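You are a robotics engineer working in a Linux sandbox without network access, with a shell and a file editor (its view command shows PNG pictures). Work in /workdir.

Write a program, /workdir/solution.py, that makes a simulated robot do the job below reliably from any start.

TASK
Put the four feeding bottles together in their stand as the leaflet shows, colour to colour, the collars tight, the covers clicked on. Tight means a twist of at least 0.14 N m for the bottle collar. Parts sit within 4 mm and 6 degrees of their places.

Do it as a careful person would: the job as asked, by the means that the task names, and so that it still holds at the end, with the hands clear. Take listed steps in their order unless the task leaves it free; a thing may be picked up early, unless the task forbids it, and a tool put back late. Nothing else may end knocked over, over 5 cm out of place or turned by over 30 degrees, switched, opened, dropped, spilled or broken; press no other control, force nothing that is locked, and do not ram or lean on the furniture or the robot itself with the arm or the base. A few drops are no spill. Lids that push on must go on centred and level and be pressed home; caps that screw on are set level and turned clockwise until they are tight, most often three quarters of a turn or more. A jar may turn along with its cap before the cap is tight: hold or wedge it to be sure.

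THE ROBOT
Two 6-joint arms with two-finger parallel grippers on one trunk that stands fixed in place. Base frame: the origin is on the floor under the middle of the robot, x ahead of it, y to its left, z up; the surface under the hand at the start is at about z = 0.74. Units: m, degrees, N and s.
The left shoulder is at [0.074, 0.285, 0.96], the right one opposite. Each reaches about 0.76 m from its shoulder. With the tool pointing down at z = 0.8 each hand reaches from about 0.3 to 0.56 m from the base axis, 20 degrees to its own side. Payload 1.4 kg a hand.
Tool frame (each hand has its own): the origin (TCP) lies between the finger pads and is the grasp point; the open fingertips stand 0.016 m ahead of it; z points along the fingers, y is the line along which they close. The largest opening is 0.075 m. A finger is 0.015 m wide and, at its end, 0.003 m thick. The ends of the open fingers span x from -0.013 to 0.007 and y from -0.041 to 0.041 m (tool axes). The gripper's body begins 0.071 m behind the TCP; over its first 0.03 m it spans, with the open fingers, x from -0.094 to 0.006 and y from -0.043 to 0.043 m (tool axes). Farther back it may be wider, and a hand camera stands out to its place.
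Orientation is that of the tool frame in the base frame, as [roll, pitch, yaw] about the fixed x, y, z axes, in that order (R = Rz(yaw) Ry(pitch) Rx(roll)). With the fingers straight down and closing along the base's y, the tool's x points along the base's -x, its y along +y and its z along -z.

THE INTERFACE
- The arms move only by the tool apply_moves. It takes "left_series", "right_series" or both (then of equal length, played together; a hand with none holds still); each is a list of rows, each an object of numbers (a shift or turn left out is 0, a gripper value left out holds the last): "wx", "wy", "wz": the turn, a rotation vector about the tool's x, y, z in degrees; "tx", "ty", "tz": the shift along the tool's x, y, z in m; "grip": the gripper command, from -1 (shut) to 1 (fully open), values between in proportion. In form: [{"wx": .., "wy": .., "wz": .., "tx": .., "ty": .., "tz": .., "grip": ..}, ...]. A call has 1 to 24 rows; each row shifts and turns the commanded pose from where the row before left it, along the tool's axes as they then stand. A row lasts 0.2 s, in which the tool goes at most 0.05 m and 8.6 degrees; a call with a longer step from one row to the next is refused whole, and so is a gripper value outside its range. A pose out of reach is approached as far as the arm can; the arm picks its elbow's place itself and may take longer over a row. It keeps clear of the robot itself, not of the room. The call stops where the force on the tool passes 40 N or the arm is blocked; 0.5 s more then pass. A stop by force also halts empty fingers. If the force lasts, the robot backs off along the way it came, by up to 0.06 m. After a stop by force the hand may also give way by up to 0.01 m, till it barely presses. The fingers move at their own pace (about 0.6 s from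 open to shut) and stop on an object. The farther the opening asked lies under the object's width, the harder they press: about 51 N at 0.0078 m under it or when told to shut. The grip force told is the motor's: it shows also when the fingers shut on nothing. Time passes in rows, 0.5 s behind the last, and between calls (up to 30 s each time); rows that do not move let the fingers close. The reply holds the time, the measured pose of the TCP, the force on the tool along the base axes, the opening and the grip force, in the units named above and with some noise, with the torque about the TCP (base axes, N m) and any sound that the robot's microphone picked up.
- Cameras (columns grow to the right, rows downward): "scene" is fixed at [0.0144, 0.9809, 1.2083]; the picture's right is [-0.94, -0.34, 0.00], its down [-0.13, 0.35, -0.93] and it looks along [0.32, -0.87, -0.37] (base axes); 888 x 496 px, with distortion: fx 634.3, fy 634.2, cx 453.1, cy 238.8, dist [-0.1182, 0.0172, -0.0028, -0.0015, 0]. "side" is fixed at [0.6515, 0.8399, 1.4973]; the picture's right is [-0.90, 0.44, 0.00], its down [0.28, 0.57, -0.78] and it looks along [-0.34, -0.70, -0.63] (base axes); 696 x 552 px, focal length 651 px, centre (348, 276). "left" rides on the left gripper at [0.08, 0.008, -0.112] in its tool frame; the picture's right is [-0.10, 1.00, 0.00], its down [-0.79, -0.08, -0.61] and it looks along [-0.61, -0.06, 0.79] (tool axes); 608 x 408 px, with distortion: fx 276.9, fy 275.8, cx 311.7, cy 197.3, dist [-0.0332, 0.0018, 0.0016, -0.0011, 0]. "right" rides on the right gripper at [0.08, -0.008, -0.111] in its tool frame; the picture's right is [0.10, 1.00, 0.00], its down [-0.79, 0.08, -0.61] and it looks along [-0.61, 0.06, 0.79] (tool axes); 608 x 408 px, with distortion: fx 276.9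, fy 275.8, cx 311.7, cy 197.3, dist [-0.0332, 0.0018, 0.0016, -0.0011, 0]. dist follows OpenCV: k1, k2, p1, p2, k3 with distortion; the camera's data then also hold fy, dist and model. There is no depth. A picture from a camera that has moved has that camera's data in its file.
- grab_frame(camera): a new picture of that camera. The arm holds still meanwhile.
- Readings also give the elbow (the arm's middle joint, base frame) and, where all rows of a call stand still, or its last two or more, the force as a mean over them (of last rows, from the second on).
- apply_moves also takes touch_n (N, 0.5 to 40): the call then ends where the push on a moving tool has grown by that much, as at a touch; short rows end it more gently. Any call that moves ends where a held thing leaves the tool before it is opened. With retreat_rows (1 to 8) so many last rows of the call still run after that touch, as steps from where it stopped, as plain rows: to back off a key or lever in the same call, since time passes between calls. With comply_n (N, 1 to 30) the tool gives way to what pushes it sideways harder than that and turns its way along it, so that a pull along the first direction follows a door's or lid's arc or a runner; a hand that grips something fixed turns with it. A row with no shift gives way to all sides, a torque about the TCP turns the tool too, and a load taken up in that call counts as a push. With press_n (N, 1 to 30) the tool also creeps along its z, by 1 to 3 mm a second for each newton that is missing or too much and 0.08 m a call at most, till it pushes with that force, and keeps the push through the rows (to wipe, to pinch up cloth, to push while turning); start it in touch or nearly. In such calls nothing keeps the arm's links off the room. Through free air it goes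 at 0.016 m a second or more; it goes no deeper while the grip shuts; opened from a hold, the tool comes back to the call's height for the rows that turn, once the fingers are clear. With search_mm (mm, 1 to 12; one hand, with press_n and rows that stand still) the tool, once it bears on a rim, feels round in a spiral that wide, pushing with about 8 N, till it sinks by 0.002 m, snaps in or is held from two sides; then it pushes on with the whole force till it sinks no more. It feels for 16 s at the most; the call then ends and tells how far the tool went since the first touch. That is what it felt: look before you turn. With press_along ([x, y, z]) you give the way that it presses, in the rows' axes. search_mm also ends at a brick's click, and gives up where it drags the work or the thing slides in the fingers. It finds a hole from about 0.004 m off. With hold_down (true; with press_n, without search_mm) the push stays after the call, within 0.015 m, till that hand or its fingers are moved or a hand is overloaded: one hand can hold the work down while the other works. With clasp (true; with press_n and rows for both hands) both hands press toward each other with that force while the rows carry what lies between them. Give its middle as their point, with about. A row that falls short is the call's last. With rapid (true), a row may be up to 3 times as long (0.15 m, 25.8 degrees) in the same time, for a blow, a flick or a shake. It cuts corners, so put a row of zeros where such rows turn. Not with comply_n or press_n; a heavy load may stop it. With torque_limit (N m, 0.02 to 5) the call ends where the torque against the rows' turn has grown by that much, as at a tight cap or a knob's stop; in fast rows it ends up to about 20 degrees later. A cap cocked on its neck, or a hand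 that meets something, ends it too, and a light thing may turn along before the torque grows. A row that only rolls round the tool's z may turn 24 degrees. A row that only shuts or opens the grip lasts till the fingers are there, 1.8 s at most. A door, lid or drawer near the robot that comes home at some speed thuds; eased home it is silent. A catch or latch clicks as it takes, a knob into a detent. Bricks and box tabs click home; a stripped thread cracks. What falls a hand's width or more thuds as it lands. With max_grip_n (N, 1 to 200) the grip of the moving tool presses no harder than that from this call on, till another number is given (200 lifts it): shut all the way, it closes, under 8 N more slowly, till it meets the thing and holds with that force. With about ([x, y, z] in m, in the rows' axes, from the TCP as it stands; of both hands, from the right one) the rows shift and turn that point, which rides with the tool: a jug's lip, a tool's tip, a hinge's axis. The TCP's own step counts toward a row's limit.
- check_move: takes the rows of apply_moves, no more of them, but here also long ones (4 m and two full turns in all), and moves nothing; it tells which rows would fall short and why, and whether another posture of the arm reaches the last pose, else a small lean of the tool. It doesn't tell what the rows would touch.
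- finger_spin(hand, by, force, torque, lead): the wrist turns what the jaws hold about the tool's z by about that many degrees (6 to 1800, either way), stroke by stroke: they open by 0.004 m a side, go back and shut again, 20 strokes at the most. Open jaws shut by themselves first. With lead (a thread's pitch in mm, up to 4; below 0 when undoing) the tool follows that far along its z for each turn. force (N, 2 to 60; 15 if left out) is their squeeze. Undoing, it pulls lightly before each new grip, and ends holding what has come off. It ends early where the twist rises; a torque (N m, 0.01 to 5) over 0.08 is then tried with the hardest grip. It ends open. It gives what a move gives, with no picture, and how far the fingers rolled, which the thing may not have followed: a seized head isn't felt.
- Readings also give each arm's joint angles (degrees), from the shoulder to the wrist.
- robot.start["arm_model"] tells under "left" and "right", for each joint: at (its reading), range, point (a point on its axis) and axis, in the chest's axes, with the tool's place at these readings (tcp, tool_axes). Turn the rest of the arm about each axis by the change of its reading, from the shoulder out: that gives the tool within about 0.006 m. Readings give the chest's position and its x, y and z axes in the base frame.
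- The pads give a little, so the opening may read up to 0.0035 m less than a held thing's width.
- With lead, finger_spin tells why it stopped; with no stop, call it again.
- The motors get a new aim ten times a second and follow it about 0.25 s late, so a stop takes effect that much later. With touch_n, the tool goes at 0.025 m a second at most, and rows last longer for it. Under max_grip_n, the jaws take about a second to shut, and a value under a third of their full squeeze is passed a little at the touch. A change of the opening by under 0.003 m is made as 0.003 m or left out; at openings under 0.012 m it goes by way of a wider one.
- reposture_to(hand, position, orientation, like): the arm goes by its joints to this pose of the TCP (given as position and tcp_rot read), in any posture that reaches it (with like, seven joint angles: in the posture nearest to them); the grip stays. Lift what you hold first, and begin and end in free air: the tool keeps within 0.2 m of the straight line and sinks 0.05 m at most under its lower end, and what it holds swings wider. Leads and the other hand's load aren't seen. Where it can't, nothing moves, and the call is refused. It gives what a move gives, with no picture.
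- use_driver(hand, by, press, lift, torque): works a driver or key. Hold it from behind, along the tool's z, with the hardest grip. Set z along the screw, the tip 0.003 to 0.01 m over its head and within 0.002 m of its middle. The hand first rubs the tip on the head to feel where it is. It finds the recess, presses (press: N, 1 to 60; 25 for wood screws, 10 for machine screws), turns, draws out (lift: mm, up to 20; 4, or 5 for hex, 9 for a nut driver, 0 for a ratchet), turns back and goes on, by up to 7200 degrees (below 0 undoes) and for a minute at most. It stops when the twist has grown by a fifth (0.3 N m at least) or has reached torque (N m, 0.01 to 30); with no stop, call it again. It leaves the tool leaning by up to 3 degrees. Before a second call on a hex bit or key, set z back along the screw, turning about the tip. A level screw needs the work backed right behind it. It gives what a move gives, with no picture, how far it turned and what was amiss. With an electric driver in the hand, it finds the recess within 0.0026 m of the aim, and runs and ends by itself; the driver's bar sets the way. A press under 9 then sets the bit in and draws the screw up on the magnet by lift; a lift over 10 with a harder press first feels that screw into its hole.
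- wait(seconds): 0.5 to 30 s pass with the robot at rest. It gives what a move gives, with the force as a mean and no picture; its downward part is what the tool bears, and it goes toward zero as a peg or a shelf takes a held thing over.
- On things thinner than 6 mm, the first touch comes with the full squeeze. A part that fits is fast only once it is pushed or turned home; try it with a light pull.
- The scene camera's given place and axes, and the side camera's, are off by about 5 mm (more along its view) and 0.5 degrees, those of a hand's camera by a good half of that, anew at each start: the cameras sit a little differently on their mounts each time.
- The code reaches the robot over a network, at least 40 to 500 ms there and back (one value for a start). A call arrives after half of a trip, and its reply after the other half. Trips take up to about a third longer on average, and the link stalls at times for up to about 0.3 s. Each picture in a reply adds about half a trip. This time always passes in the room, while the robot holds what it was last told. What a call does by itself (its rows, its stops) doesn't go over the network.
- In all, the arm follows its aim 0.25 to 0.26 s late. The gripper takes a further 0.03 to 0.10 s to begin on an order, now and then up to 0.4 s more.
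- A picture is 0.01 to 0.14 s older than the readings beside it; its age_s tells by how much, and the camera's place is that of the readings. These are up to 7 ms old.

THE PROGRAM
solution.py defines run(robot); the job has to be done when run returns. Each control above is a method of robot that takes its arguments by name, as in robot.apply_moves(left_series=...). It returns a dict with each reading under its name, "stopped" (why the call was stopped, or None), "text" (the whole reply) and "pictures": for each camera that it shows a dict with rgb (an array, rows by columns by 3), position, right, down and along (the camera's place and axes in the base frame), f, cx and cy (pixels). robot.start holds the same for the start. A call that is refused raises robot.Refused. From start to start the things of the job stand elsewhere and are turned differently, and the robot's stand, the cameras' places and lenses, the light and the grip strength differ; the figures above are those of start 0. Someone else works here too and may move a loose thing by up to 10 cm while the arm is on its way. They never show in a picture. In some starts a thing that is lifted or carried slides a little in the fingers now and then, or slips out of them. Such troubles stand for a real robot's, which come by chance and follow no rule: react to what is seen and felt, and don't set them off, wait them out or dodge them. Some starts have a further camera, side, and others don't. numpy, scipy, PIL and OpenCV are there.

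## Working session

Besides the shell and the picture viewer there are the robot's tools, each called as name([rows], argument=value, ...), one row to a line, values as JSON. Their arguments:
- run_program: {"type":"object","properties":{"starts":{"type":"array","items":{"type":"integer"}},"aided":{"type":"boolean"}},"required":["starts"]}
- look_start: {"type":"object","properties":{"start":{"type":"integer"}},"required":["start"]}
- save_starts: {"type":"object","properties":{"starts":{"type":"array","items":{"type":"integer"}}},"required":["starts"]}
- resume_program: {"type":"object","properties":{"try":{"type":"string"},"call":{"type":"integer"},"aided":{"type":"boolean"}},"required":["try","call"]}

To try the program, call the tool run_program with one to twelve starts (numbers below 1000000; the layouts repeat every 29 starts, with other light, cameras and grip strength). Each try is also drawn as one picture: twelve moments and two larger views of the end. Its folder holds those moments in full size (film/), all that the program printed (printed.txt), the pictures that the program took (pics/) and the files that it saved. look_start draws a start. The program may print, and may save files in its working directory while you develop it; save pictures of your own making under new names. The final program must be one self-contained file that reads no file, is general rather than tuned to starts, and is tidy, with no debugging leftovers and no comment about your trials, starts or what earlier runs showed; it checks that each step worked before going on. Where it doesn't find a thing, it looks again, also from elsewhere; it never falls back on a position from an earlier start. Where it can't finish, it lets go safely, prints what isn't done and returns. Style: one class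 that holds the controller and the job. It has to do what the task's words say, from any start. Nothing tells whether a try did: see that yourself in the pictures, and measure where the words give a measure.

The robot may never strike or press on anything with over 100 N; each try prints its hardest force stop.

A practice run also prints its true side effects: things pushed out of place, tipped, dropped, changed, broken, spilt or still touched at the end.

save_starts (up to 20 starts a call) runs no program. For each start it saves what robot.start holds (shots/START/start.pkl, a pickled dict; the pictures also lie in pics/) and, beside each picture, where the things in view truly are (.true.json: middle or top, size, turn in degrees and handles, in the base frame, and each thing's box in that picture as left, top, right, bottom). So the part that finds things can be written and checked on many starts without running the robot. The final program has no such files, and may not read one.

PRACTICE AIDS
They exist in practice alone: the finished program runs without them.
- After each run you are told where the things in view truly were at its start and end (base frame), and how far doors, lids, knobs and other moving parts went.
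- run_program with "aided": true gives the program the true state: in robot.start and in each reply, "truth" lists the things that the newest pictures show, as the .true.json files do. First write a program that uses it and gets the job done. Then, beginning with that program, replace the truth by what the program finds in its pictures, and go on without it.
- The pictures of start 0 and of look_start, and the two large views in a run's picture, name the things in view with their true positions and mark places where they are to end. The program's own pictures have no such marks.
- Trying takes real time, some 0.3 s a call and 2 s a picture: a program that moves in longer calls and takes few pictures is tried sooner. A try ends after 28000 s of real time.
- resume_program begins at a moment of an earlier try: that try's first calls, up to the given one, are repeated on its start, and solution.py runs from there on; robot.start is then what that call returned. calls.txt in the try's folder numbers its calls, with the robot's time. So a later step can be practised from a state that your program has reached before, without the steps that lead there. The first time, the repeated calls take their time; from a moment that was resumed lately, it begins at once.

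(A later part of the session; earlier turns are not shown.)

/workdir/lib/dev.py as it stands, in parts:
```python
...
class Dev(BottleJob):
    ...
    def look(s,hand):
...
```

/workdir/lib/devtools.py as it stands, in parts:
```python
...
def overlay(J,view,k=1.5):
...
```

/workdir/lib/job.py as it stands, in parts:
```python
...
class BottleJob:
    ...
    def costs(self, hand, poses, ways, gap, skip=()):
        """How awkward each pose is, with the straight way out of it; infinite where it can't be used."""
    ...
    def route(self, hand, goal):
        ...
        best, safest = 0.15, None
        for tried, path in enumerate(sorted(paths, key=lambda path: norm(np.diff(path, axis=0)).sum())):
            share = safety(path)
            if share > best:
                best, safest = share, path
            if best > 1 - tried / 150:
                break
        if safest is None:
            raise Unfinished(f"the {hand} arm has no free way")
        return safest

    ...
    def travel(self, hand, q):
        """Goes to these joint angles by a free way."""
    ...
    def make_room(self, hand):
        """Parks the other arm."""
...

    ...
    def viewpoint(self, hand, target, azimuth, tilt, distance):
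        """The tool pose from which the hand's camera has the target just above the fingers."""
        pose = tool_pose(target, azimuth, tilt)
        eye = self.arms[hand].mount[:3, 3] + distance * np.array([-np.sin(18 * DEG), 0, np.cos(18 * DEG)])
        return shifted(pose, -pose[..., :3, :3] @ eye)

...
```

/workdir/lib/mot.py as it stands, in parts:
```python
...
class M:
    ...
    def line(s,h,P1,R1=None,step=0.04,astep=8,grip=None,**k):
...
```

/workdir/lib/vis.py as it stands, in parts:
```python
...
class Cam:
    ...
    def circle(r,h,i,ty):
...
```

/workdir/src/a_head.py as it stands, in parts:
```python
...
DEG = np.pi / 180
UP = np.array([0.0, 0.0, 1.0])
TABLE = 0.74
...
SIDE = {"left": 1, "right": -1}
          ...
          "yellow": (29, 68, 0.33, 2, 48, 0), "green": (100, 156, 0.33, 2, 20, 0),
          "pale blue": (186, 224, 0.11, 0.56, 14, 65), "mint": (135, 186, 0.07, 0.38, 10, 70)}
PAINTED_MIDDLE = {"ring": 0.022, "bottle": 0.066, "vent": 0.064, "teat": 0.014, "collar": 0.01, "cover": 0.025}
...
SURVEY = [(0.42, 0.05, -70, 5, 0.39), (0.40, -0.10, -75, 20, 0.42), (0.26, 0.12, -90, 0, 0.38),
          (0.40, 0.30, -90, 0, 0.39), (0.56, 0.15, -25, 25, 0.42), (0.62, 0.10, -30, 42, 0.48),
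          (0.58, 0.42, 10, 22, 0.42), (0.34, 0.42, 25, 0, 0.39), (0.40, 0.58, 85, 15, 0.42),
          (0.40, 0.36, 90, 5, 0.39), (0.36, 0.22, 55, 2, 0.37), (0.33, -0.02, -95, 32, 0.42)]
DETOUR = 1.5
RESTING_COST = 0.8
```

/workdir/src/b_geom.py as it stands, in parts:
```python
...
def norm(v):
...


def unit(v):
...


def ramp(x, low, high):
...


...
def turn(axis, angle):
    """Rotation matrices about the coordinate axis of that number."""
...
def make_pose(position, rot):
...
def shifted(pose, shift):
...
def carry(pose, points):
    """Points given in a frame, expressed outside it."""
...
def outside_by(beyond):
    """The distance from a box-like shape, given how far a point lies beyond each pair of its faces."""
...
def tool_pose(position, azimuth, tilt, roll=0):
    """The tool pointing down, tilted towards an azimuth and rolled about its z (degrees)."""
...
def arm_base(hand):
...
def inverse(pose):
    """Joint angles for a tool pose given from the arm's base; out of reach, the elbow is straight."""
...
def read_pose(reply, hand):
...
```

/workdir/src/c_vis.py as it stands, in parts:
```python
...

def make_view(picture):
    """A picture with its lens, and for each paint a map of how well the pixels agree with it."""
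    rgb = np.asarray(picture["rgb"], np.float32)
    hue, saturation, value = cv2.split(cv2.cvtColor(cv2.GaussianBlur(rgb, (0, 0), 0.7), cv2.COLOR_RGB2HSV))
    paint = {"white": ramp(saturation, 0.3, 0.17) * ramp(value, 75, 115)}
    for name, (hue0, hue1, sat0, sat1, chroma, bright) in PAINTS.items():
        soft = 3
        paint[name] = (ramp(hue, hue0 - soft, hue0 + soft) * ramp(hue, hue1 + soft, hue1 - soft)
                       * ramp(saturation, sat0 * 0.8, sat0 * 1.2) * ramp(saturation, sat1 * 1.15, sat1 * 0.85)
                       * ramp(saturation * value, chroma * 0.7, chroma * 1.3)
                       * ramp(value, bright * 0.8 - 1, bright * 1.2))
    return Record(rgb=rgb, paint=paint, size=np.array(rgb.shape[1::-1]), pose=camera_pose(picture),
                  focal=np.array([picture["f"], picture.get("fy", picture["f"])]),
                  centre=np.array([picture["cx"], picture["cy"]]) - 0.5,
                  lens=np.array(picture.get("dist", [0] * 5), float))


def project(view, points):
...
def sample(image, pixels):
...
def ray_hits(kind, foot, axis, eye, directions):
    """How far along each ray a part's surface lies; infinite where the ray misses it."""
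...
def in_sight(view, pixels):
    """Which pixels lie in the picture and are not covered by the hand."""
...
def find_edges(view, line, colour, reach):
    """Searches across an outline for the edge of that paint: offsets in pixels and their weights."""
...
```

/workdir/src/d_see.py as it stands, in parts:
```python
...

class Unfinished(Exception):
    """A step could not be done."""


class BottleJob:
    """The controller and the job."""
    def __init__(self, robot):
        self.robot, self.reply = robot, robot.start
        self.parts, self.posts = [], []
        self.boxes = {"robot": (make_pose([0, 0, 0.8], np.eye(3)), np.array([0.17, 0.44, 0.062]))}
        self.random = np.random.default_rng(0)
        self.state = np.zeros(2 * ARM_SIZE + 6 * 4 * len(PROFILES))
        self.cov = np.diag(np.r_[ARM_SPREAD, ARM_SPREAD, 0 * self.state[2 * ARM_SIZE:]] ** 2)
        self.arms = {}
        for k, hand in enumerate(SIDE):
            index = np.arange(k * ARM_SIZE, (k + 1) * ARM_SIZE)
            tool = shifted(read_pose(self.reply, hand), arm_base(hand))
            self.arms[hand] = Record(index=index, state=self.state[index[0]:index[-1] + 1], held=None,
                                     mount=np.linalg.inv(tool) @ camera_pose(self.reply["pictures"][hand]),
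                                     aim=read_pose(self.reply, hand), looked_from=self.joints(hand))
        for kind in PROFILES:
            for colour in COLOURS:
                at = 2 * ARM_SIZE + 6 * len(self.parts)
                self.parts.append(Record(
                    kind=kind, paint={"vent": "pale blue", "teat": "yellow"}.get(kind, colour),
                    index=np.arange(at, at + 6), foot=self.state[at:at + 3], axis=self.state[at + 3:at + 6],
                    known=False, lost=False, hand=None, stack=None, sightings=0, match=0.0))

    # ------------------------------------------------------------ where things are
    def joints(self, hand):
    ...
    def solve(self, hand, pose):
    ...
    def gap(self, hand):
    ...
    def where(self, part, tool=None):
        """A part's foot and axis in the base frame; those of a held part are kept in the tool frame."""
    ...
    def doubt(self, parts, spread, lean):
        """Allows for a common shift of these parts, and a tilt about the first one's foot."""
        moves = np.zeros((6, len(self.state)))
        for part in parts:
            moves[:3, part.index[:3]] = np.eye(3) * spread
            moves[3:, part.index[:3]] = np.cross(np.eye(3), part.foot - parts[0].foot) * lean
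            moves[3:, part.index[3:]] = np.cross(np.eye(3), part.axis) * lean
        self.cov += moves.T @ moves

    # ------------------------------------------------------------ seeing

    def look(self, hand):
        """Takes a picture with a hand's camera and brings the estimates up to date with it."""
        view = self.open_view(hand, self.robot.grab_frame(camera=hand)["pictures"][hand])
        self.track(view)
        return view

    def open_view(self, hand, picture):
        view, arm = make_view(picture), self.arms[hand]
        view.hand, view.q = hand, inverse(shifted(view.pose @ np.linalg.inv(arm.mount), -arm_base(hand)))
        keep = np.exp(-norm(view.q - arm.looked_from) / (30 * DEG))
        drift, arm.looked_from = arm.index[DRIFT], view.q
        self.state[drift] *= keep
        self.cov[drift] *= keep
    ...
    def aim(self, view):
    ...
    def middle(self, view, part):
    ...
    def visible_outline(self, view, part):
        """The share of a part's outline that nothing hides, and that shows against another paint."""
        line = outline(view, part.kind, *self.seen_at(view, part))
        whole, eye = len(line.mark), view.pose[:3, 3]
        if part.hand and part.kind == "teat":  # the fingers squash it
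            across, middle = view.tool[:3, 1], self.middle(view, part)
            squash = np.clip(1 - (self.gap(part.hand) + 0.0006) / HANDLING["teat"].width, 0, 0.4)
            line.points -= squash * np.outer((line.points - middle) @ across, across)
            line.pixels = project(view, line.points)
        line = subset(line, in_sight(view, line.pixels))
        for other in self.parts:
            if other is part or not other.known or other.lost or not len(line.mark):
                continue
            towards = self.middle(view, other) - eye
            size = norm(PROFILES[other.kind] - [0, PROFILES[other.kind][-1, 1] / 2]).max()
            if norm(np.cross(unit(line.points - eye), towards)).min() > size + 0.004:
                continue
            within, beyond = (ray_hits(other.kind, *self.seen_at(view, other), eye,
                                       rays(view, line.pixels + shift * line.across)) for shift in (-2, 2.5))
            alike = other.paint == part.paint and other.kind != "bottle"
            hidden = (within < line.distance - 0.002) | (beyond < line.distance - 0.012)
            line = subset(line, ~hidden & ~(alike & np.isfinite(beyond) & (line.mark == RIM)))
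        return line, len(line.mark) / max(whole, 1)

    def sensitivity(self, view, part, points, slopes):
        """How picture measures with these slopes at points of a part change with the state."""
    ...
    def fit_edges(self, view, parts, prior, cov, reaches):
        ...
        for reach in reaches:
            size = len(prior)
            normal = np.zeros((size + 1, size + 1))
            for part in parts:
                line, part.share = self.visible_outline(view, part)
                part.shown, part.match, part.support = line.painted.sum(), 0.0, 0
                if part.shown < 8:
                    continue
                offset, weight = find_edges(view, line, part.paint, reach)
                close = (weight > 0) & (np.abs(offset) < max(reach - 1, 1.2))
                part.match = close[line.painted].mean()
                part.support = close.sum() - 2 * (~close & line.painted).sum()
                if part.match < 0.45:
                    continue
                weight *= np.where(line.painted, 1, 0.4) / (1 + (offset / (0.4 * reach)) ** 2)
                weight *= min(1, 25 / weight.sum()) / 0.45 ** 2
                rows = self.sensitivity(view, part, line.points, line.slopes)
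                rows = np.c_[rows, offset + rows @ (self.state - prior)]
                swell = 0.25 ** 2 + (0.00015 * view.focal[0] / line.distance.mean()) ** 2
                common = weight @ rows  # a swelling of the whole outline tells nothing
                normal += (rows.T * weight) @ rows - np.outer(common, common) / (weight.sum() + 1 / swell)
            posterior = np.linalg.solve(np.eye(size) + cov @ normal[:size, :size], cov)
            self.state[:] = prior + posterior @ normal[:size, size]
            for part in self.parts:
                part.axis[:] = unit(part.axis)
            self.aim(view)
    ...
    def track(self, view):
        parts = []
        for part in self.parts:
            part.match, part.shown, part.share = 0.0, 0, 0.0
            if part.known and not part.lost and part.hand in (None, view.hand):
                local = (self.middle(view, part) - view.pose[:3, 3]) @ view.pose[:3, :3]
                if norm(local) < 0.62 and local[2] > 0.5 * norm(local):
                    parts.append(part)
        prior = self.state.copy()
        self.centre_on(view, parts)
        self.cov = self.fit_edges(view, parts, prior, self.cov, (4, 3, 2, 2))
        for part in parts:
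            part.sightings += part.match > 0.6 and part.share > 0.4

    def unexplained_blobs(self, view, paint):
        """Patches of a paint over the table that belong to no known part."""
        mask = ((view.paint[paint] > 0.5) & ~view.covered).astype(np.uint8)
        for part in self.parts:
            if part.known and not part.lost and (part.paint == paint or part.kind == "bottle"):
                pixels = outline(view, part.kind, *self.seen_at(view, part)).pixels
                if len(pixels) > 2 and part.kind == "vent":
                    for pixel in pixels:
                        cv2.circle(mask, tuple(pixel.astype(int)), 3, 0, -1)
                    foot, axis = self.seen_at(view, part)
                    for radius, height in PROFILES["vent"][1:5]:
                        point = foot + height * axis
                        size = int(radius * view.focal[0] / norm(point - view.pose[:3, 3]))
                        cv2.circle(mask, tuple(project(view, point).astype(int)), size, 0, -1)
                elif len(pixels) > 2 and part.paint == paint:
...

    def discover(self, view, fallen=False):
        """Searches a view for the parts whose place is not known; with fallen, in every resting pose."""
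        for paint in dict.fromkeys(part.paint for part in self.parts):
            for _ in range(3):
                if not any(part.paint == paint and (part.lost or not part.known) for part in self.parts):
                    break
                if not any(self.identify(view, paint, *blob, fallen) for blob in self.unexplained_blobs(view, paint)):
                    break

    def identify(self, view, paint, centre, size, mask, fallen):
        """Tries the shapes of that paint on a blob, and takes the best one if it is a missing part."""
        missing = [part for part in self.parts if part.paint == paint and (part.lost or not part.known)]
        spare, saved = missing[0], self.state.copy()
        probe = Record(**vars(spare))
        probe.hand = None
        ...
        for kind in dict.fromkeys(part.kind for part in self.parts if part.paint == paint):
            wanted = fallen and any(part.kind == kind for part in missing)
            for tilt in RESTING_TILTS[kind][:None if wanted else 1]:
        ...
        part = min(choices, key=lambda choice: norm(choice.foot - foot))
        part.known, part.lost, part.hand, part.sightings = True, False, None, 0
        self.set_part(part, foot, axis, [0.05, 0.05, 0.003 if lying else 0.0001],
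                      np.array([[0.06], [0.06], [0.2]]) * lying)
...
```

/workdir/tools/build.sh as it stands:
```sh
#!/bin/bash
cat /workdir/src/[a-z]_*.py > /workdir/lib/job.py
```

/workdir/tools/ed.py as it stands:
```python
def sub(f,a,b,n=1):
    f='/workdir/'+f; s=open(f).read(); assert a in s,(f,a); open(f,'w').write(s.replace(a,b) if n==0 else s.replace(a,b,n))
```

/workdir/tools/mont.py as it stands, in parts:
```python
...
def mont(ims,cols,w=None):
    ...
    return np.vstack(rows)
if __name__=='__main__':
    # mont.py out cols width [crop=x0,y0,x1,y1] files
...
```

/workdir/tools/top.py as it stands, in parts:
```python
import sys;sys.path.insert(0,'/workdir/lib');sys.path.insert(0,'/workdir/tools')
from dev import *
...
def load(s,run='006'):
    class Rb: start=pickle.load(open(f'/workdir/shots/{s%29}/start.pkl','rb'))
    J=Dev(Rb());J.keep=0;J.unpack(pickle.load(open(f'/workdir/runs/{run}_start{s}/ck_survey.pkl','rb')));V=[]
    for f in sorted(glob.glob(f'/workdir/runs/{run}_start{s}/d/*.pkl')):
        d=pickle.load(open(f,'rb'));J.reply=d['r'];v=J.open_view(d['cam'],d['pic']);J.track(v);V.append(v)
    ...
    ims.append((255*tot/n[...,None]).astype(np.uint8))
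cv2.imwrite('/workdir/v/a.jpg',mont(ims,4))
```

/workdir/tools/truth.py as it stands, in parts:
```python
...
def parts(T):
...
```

```bash
cd /workdir; cp -r src /workdir/v/src_old; cat > /tmp/e.py <<'EOF'
import sys;sys.path.insert(0,'/workdir/tools')
from ed import sub
import re
for f in ('d_see','e_move'):
    s=open(f'/workdir/src/{f}.py').read().replace('raise Unfinished','raise RuntimeError');open(f'/workdir/src/{f}.py','w').write(s)
sub('src/d_see.py','''class Unfinished(Exception):
    """A step could not be done."""


''','')
sub('src/d_see.py','''        self.parts, self.posts = [], []
''','''        self.parts, self.posts, self.surveyed = [], [], False
''')
sub('src/d_see.py','''                                     aim=read_pose(self.reply, hand), looked_from=self.joints(hand))''',
'''                                     aim=read_pose(self.reply, hand), looked_from=self.joints(hand), rack_hue=0)''')
sub('src/d_see.py','''                    known=False, lost=False, hand=None, stack=None, sightings=0, match=0.0))
''','''                    known=False, lost=True, hand=None, ring=None, fitted=False, failures=0, match=0.0, share=0.0))
        self.rings = self.parts[:4]
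''')
sub('src/d_see.py','''        self.track(view)
        return view

    def open_view(self, hand, picture):
        view, arm = make_view(picture), self.arms[hand]
        view.hand, view.q = hand, inverse(shifted(view.pose @ np.linalg.inv(arm.mount), -arm_base(hand)))
        keep =''','''        self.track(view)
        self.discover(view)
        return view

    def open_view(self, hand, picture):
        arm = self.arms[hand]
        view = make_view(picture, arm.rack_hue)
        view.hand, view.q = hand, inverse(shifted(view.pose @ np.linalg.inv(arm.mount), -arm_base(hand)))
        keep =''')
sub('src/d_see.py','''            if other is part or not other.known or other.lost or not len(line.mark):''','''            if other is part or other.lost or not len(line.mark):''')
sub('src/d_see.py','''                offset, weight = find_edges(view, line, part.paint, reach)
                close''','''                # A cover's sides mirror what is round them, so its paint ends less sharply.
                blur = max(1, 0.001 * (part.kind == "cover") * view.focal[0] / line.distance.mean())
                offset, weight = find_edges(view, line, part.paint, round(reach * blur))
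                offset /= blur
                close''')
sub('src/d_see.py','''                rows = self.sensitivity(view, part, line.points, line.slopes)
''','''                rows = self.sensitivity(view, part, line.points, line.slopes) / blur
''')
sub('src/d_see.py','''            if part.known and not part.lost and part.hand in (None, view.hand):''','''            if part.known and part.hand in (None, view.hand):''')
sub('src/d_see.py','''        for part in parts:
            part.sightings += part.match > 0.6 and part.share > 0.4
''','''        for part in parts:
            if part.match > 0.6 and part.share > 0.3:
                part.lost = False
            elif part.match < 0.3 and part.share > 0.6 and part.shown > 25 and not (part.hand or part.fitted):
                part.lost = True
            if not (part.hand or part.fitted) and any(
                    other is not part and other.kind == part.kind and not other.lost and not other.hand
                    and norm(self.middle(view, other) - self.middle(view, part)) < 0.008 for other in parts):
                part.known, part.lost = False, True  # one thing has been taken for two
''')
sub('src/d_see.py','''            if part.known and not part.lost and (part.paint''','''            if not part.lost and (part.paint''')
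sub('src/d_see.py','''    def discover(self, view, fallen=False):
        """Searches a view for the parts whose place is not known; with fallen, in every resting pose."""
        for paint in dict.fromkeys(part.paint for part in self.parts):
            for _ in range(3):
                if not any(part.paint == paint and (part.lost or not part.known) for part in self.parts):
                    break
                if not any(self.identify(view, paint, *blob, fallen) for blob in self.unexplained_blobs(view, paint)):
                    break

    def identify(self, view, paint, centre, size, mask, fallen):
        """Tries the shapes of that paint on a blob, and takes the best one if it is a missing part."""
        missing = [part for part in self.parts if part.paint == paint and (part.lost or not part.known)]
''','''    def discover(self, view):
        """Searches a view for the parts whose place is not known."""
        for paint in dict.fromkeys(part.paint for part in self.parts):
            for _ in range(3):
                missing = [part for part in self.parts if part.paint == paint and part.lost]
                if not missing or not any(self.identify(view, missing, *blob)
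                                          for blob in self.unexplained_blobs(view, paint)):
                    break

    def identify(self, view, missing, centre, size, mask):
        """Tries the shapes of their paint on a blob, and takes the best one if it is one of these parts."""
        paint = missing[0].paint
''')
sub('src/d_see.py','''            wanted = fallen and any''','''            wanted = self.surveyed and any''')
sub('src/d_see.py','''        part.known, part.lost, part.hand, part.sightings = True, False, None, 0
''','''        part.known, part.lost = True, False
''')
sub('src/c_vis.py','''def make_view(picture):
    """A picture with its lens, and for each paint a map of how well the pixels agree with it."""''','''def make_view(picture, rack_hue):
    """A picture with its lens, and for each paint a map of how well the pixels agree with it."""''')
sub('src/c_vis.py','''        soft = 3
''','''        soft = 3
        if name == "pale blue":  # a blue cast brings the rack's hue up to that of the vents
            hue0 = np.clip(rack_hue + 8, hue0, 202)
''')
sub('src/a_head.py','''          "pale blue": (186, 224, 0.11, 0.56, 14, 65), "mint": (135, 186, 0.07, 0.38, 10, 70)}''','''          "pale blue": (186, 224, 0.11, 0.56, 14, 65)}''')
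sub('src/a_head.py','''DETOUR = 1.5''','''# The fixtures: half the length and half the depth of their footprints.
STAND, RACK, LEAFLET = (0.18, 0.044), (0.118, 0.028), (0.21, 0.03)
PLATE = 0.008
DETOUR = 1.5''')
EOF
python3 /tmp/e.py
cat > src/f_survey.py <<'EOF'

    # ------------------------------------------------------------ searching

    def viewpoint(self, hand, target, azimuth, tilt, distance):
        """The tool pose from which the hand's camera has the target just above the fingers."""
        pose = tool_pose(target, azimuth, tilt)
        eye = self.arms[hand].mount[:3, 3] + distance * np.array([-np.sin(18 * DEG), 0, np.cos(18 * DEG)])
        return shifted(pose, -pose[..., :3, :3] @ eye)

    def survey(self):
        """Looks over the whole table with each hand in turn, and then for whatever has not been seen."""
        views = []
        for hand, side in SIDE.items():
            self.make_room(hand)
            for x, y, azimuth, tilt, distance in SURVEY:
                pose = self.viewpoint(hand, [x, side * y, TABLE], side * azimuth, tilt, distance)
                self.travel(hand, inverse(shifted(pose, -arm_base(hand))))
                view = self.look(hand)
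                view.rgb, view.paint = view.rgb.astype(np.uint8), None
                views.append(view)
        for ring in self.rings:
            self.find(ring)
        self.find_fixtures(views)
        self.surveyed = True

    def find_fixtures(self, views):
        """Places the drying rack and the leaflet, by their pale footprints on a plan of the table."""
        cell = 0.003
        grid = np.stack(np.meshgrid(np.arange(0.1, 0.95, cell), np.arange(-0.6, 0.6, cell), TABLE + PLATE,
                                    indexing="ij"), -1)[:, :, 0]
        plans = {}
        for hand in SIDE:
            total, count = np.zeros(grid.shape), np.full(grid.shape[:2], 1e-3)
            for view in (view for view in views if view.hand == hand):
                self.aim(view)
                pixels, ray = project(view, grid), unit(grid - view.pose[:3, 3])
                weight = in_sight(view, pixels) * (ray @ view.pose[:3, 2] > 0.5) * ray[..., 2] ** 4
                total, count = total + weight[..., None] * sample(view.rgb, pixels), count + weight
            plans[hand] = total, count
        plan = (sum(total[..., 1] for total, _ in plans.values()) / sum(count for _, count in plans.values()))
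        pose, half = self.stand()
        plan[outside_by(np.abs((grid - pose[:3, 3]) @ pose[:3, :3]) - half) < 0.006] = np.median(plan)
        offsets = cell * np.stack(np.meshgrid(*[np.arange(-85, 86)] * 2, 0, indexing="ij"), -1)[:, :, 0]

        def best_place(half, border, open_behind):
            places = []
            for angle in np.arange(-45, 45.1, 1.5) * DEG:
                local = offsets @ turn(2, angle)
                beyond = (np.abs(local[..., 1::-1]) - half).max(-1)
                inside = ramp(beyond, cell / 2, -cell / 2)
                round_it = (1 - inside) * (beyond < border) * (local[..., 0] < (0 if open_behind else 1))
                score = cv2.filter2D(plan, -1, inside / inside.sum() - round_it / round_it.sum())
                places.append((score.max(), angle, np.unravel_index(score.argmax(), score.shape)))
            _, angle, index = max(places)
            return make_pose(grid[index] - PLATE * UP, turn(2, angle))

        rack, leaflet = best_place(RACK, 0.012, False), best_place(LEAFLET, 0.02, True)
        self.boxes["rack"] = rack, np.array([*RACK[::-1], PLATE])
        self.posts = [("post", foot, UP) for foot in carry(rack, np.outer(np.arange(-1.5, 2), [0, 0.06, 0]))]
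        self.boxes["leaflet"] = (leaflet @ make_pose([0.08, 0, 0.11], turn(1, 30 * DEG)),
                                 np.array([0.042, LEAFLET[0] + 0.005, 0.155]))
        on_rack = outside_by(np.abs((grid - rack[:3, 3]) @ rack[:3, :3])[..., 1::-1] - RACK) < -0.004
        for hand, (total, count) in plans.items():
            colour = np.median(total[on_rack] / count[on_rack, None], 0).astype(np.float32)
            self.arms[hand].rack_hue = cv2.cvtColor(colour[None, None], cv2.COLOR_RGB2HSV)[0, 0, 0]

    def stand(self):
        """The stand's plate as a box, its y along the rings."""
        feet = np.array([ring.foot for ring in self.rings])
        along = np.linalg.svd(feet - feet.mean(0))[2][0]
        return (make_pose(feet.mean(0), turn(2, np.arctan2(along[0], -along[1]))),
                np.array([*STAND[::-1], PLATE]))

    def inspect(self, point, distance, hands=SIDE):
        """Looks at a point from a free place in plain sight of it, a different one each time."""
        azimuths, tilts = np.meshgrid(np.arange(0, 360, 15), [-65, -55, 10, 20, 30, 40])
        choices = []
        for hand in hands:
            poses = self.viewpoint(hand, point, azimuths.ravel(), tilts.ravel(), distance)
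            cost = self.costs(hand, poses, 0.02 * UP, self.gap(hand)) + self.random.uniform(0, 2, len(poses))
            cost += 0.5 * norm(self.solve(hand, poses) - self.joints(hand))
            sight = unit((poses @ self.arms[hand].mount)[:, :3, 3] - point)
            for part in self.parts:
                if not part.lost and not part.hand and norm((part.foot - point)[:2]) > 0.03:
                    cost += 3 * np.isfinite(ray_hits(part.kind, part.foot, part.axis, point, sight))
            choices.append((cost.min(), hand, poses[cost.argmin()]))
        cost, hand, pose = min(choices, key=lambda choice: choice[0])
        if np.isfinite(cost):
            self.make_room(hand)
            self.travel(hand, self.solve(hand, pose))
            self.look(hand)

    def find(self, part):
        """Looks for a part till it is seen, from where it last was outwards."""
        spots = np.array([[x, y, TABLE + 0.03] for x in (0.27, 0.44, 0.61) for y in np.arange(-0.56, 0.6, 0.16)])
        last = self.where(part)[0] + part.axis * PAINTED_MIDDLE[part.kind]
        spots = list(spots[np.argsort(norm(spots - last))] if last.any() else self.random.permutation(spots))
        for spot in [last] * 2 * part.known + spots:
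            if part.lost:
                self.inspect(spot, 0.3)
        if part.lost:
            raise RuntimeError(f"a {part.paint} {part.kind} is nowhere to be seen")
EOF
tools/build.sh; cat > tools/fix.py <<'EOF'
import sys;sys.path.insert(0,'/workdir/lib');sys.path.insert(0,'/workdir/tools')
from dev import *
from mont import mont
os.chdir('/tmp')
def replay(run,s):
    class Rb: start=pickle.load(open(f'/workdir/shots/{s%29}/start.pkl','rb'))
    J=Dev(Rb());J.keep=0;V=[];out=[]
    for f in sorted(glob.glob(f'/workdir/runs/{run}_start{s}/d/*.pkl'))[:24]:
        d=pickle.load(open(f,'rb'));J.reply=d['r'];v=J.open_view(d['cam'],d['pic']);J.track(v);P=[p for p in J.parts if p.share>.6 and p.shown>25];out.append('%d/%d'%(sum(p.match>.45 for p in P),len(P)));J.discover(v);V.append(v)
    print(s,*out);print('   missing',[(p.kind,p.paint,p.known) for p in J.parts if p.lost])
    return J,V
def draw(J,v):
    im=overlay(J,v,1)
    for pose,half in list(J.boxes.values())[1:]+[J.stand()]:
        c=project(v,carry(pose,half*np.array([[x,y,z] for x in(-1,1) for y in(-1,1) for z in(-1,1)]))).astype(int)
        for a in range(8):
            for b in (1,2,4):
                if not a&b: cv2.line(im,tuple(c[a]),tuple(c[a|b]),(255,0,255),1)
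    for _,f,a in J.posts: cv2.circle(im,tuple(project(v,f+.044*UP).astype(int)),2,(0,0,255),-1)
    return im
if __name__=='__main__':
  ims=[]
  for s in map(int,sys.argv[2:]):
    t=time.process_time();J,V=replay(sys.argv[1],s);t1=time.process_time();J.find_fixtures(V);print('   hue',[a.rack_hue for a in J.arms.values()],'cpu %.1f %.1f'%(t1-t,time.process_time()-t1))
    ims+=[draw(J,V[k])[:300] for k in (0,5)]
  cv2.imwrite('/workdir/v/a.jpg',mont(ims,4,500))
EOF
python3 tools/fix.py 006 0 1 2 3 4 5 6 7 8 9; python3 - <<'EOF'
import sys;sys.path.insert(0,'/workdir/lib')
from dev import *
os.chdir('/tmp')
class Rb: start=pickle.load(open(f'/workdir/shots/0/start.pkl','rb'))
J=Dev(Rb())
for x,y,a,t,d in SURVEY:
    P=J.viewpoint('left',[x,y,TABLE],a,t,d);print((x,y,a,t,d),P[:3,3],inverse(shifted(P,-arm_base('left')))/DEG)
EOF
```

```text
(0.42, 0.05, -70, 5, 0.39) [0.39 0.11 1.  ] [-33.08  30.81  61.09  84.1    3.    36.82]
(0.4, -0.1, -75, 20, 0.42) [0.35 0.04 0.99] [-40.44  19.96  77.37  65.99  11.19  32.92]
(0.26, 0.12, -90, 0, 0.38) [0.25 0.16 0.99] [-44.38  -0.81 103.09  77.71   0.    45.62]
(0.4, 0.3, -90, 0, 0.39) [0.39 0.34 1.  ] [-0.8  13.3  85.22 81.48  0.   89.2 ]
(0.56, 0.15, -25, 25, 0.42) [0.41 0.21 0.98] [-13.15   5.29  99.74  50.44   4.98  10.77]
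(0.62, 0.1, -30, 42, 0.48) [0.37 0.23 0.95] [ -6.38 -14.81 130.82  24.47  15.55  18.01]
(0.58, 0.42, 10, 22, 0.42) [0.43 0.39 0.99] [13.15 12.97 88.28 56.78  1.18  2.92]
(0.34, 0.42, 25, 0, 0.39) [0.31 0.4  1.  ] [21.72  8.3  91.2  80.5  -0.   -3.28]
(0.4, 0.58, 85, 15, 0.42) [0.4  0.46 1.01] [ 25.04  20.96  72.61  78.79 -12.95 -59.09]
(0.4, 0.36, 90, 5, 0.39) [0.41 0.3  1.  ] [  4.51  17.17  80.55  81.88  -4.98 -85.47]
(0.36, 0.22, 55, 2, 0.37) [0.34 0.18 0.98] [-16.02   9.59  93.99  75.76  -1.89 -71.01]
(0.33, -0.02, -95, 32, 0.42) [0.34 0.17 0.96] [-14.92   3.13 106.79  63.94  31.47  78.34]Traceback (most recent call last):
  File "/workdir/tools/fix.py", line 24, in <module>
    t=time.process_time();J,V=replay(sys.argv[1],s);t1=time.process_time();J.find_fixtures(V);print('   hue',[a.rack_hue for a in J.arms.values()],'cpu %.1f %.1f'%(t1-t,time.process_time()-t1))
                              ~~~~~~^^^^^^^^^^^^^^^
  File "/workdir/tools/fix.py", line 9, in replay
    d=pickle.load(open(f,'rb'));J.reply=d['r'];v=J.open_view(d['cam'],d['pic']);J.track(v);P=[p for p in J.parts if p.share>.6 and p.shown>25];out.append('%d/%d'%(sum(p.match>.45 for p in P),len(P)));J.discover(v);V.append(v)
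                                                                                                                                                                                                        ~~~~~~~~~~^^^
  File "/workdir/lib/job.py", line 693, in discover
    if not missing or not any(self.identify(view, missing, *blob)
                          ~~~^^^^^^^^^^^^^^^^^^^^^^^^^^^^^^^^^^^^
                              for blob in self.unexplained_blobs(view, paint)):
                              ^^^^^^^^^^^^^^^^^^^^^^^^^^^^^^^^^^^^^^^^^^^^^^^^
  File "/workdir/lib/job.py", line 693, in <genexpr>
    if not missing or not any(self.identify(view, missing, *blob)
                              ~~~~~~~~~~~~~^^^^^^^^^^^^^^^^^^^^^^
  File "/workdir/lib/job.py", line 713, in identify
    shift, score = best_shift(image, line, min(40, size // 2 + 2))
                   ~~~~~~~~~~^^^^^^^^^^^^^^^^^^^^^^^^^^^^^^^^^^^^^
  File "/workdir/lib/job.py", line 419, in best_shift
    total += sign * cv2.getRectSubPix(paint, (size, size), tuple(pixel))
                    ~~~~~~~~~~~~~~~~~^^^^^^^^^^^^^^^^^^^^^^^^^^^^^^^^^^^
cv2.error: OpenCV(4.12.0) /io/opencv/modules/imgproc/src/samplers.cpp:420: error: (-210:Unsupported format or combination of formats) Unsupported combination of input and output formats in function 'getRectSubPix'
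```

View /workdir/v/a.jpg

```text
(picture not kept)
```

```bash
cd /workdir; python3 - <<'EOF'
import sys;sys.path.insert(0,'/workdir/tools')
from ed import sub
sub('src/c_vis.py','hue0 = np.clip(rack_hue + 8, hue0, 202)','hue0 = float(np.clip(rack_hue + 8, hue0, 202))')
EOF
tools/build.sh; rm v/a.jpg; python3 tools/fix.py 006 0 1 2 3 4 5 6 7 8 9
```

```text
0 0/0 4/4 7/7 3/3 5/5 6/6 2/2 3/3 1/1 1/1 4/4 9/9 7/7 5/5 7/7 4/4 7/7 7/7 2/2 6/6 1/1 8/8 10/10 8/8
   missing [('bottle', 'pink', False)]
   hue [np.float32(176.79176), np.float32(173.26778)] cpu 5.7 1.1
1 0/0 6/6 7/7 2/2 10/10 11/11 4/4 5/5 1/1 2/2 6/6 11/11 7/7 7/7 8/9 7/7 10/10 9/9 4/4 7/7 1/1 7/7 9/9 8/8
   missing [('vent', 'pale blue', False)]
   hue [np.float32(189.98158), np.float32(185.37312)] cpu 11.5 1.3
2 0/0 3/3 4/4 2/2 11/11 10/10 5/5 6/6 1/1 6/6 7/7 9/9 9/9 9/9 5/5 9/9 11/11 11/11 7/7 7/7 0/0 5/5 13/13 7/7
   missing []
   hue [np.float32(180.09349), np.float32(185.49756)] cpu 6.0 1.5
3 0/0 3/3 4/4 5/5 10/10 13/13 3/3 5/5 0/0 3/3 7/7 8/8 10/10 9/9 6/6 6/6 12/12 12/12 5/5 8/8 0/0 3/3 8/8 9/9
   missing [('bottle', 'pink', False)]
   hue [np.float32(166.54942), np.float32(169.99426)] cpu 8.0 1.6
4 0/0 4/4 6/6 4/4 11/11 14/14 6/6 5/5 0/0 5/5 7/7 10/10 10/10 7/7 7/7 7/7 9/9 10/10 5/5 5/5 0/0 5/5 8/8 8/8
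   missing []
   hue [np.float32(166.26309), np.float32(182.18391)] cpu 7.8 1.5
5 0/0 5/5 6/6 4/4 9/9 9/9 2/2 5/5 1/1 2/2 5/5 9/9 11/11 6/6 10/10 8/9 12/12 10/10 5/5 9/9 1/1 6/6 11/11 9/9
   missing [('bottle', 'blue', False)]
   hue [np.float32(192.24577), np.float32(195.02367)] cpu 8.4 1.5
6 0/0 3/3 5/5 1/3 7/7 9/10 4/4 6/6 0/0 2/2 7/7 7/7 8/8 8/8 8/8 3/3 7/7 9/9 3/3 9/9 3/3 7/7 10/10 8/8
   missing []
   hue [np.float32(161.11363), np.float32(155.27321)] cpu 9.2 1.5
7 0/0 5/5 4/4 0/0 7/7 9/9 3/3 4/4 0/0 3/3 4/4 8/8 6/6 4/4 9/9 5/5 6/6 8/8 5/5 10/10 2/2 7/7 11/11 6/6
   missing [('bottle', 'yellow', False), ('vent', 'pale blue', False), ('vent', 'pale blue', False)]
   hue [np.float32(188.8434), np.float32(192.38434)] cpu 12.8 1.3
8 0/0 6/6 3/3 2/2 12/12 12/12 6/6 5/5 1/1 4/4 6/6 8/8 8/8 8/8 5/5 6/6 13/13 12/12 5/5 7/7 0/0 4/4 10/10 8/8
   missing [('bottle', 'blue', False), ('vent', 'pale blue', False)]
   hue [np.float32(195.46436), np.float32(192.13513)] cpu 8.0 1.3
9 0/0 4/4 7/7 3/3 10/10 9/9 4/4 6/6 1/1 3/3 8/8 7/7 9/9 9/9 9/9 6/6 9/9 11/11 4/4 8/8 2/2 6/6 10/10 9/9
   missing [('bottle', 'green', False)]
   hue [np.float32(178.0704), np.float32(184.26105)] cpu 8.4 1.5
```

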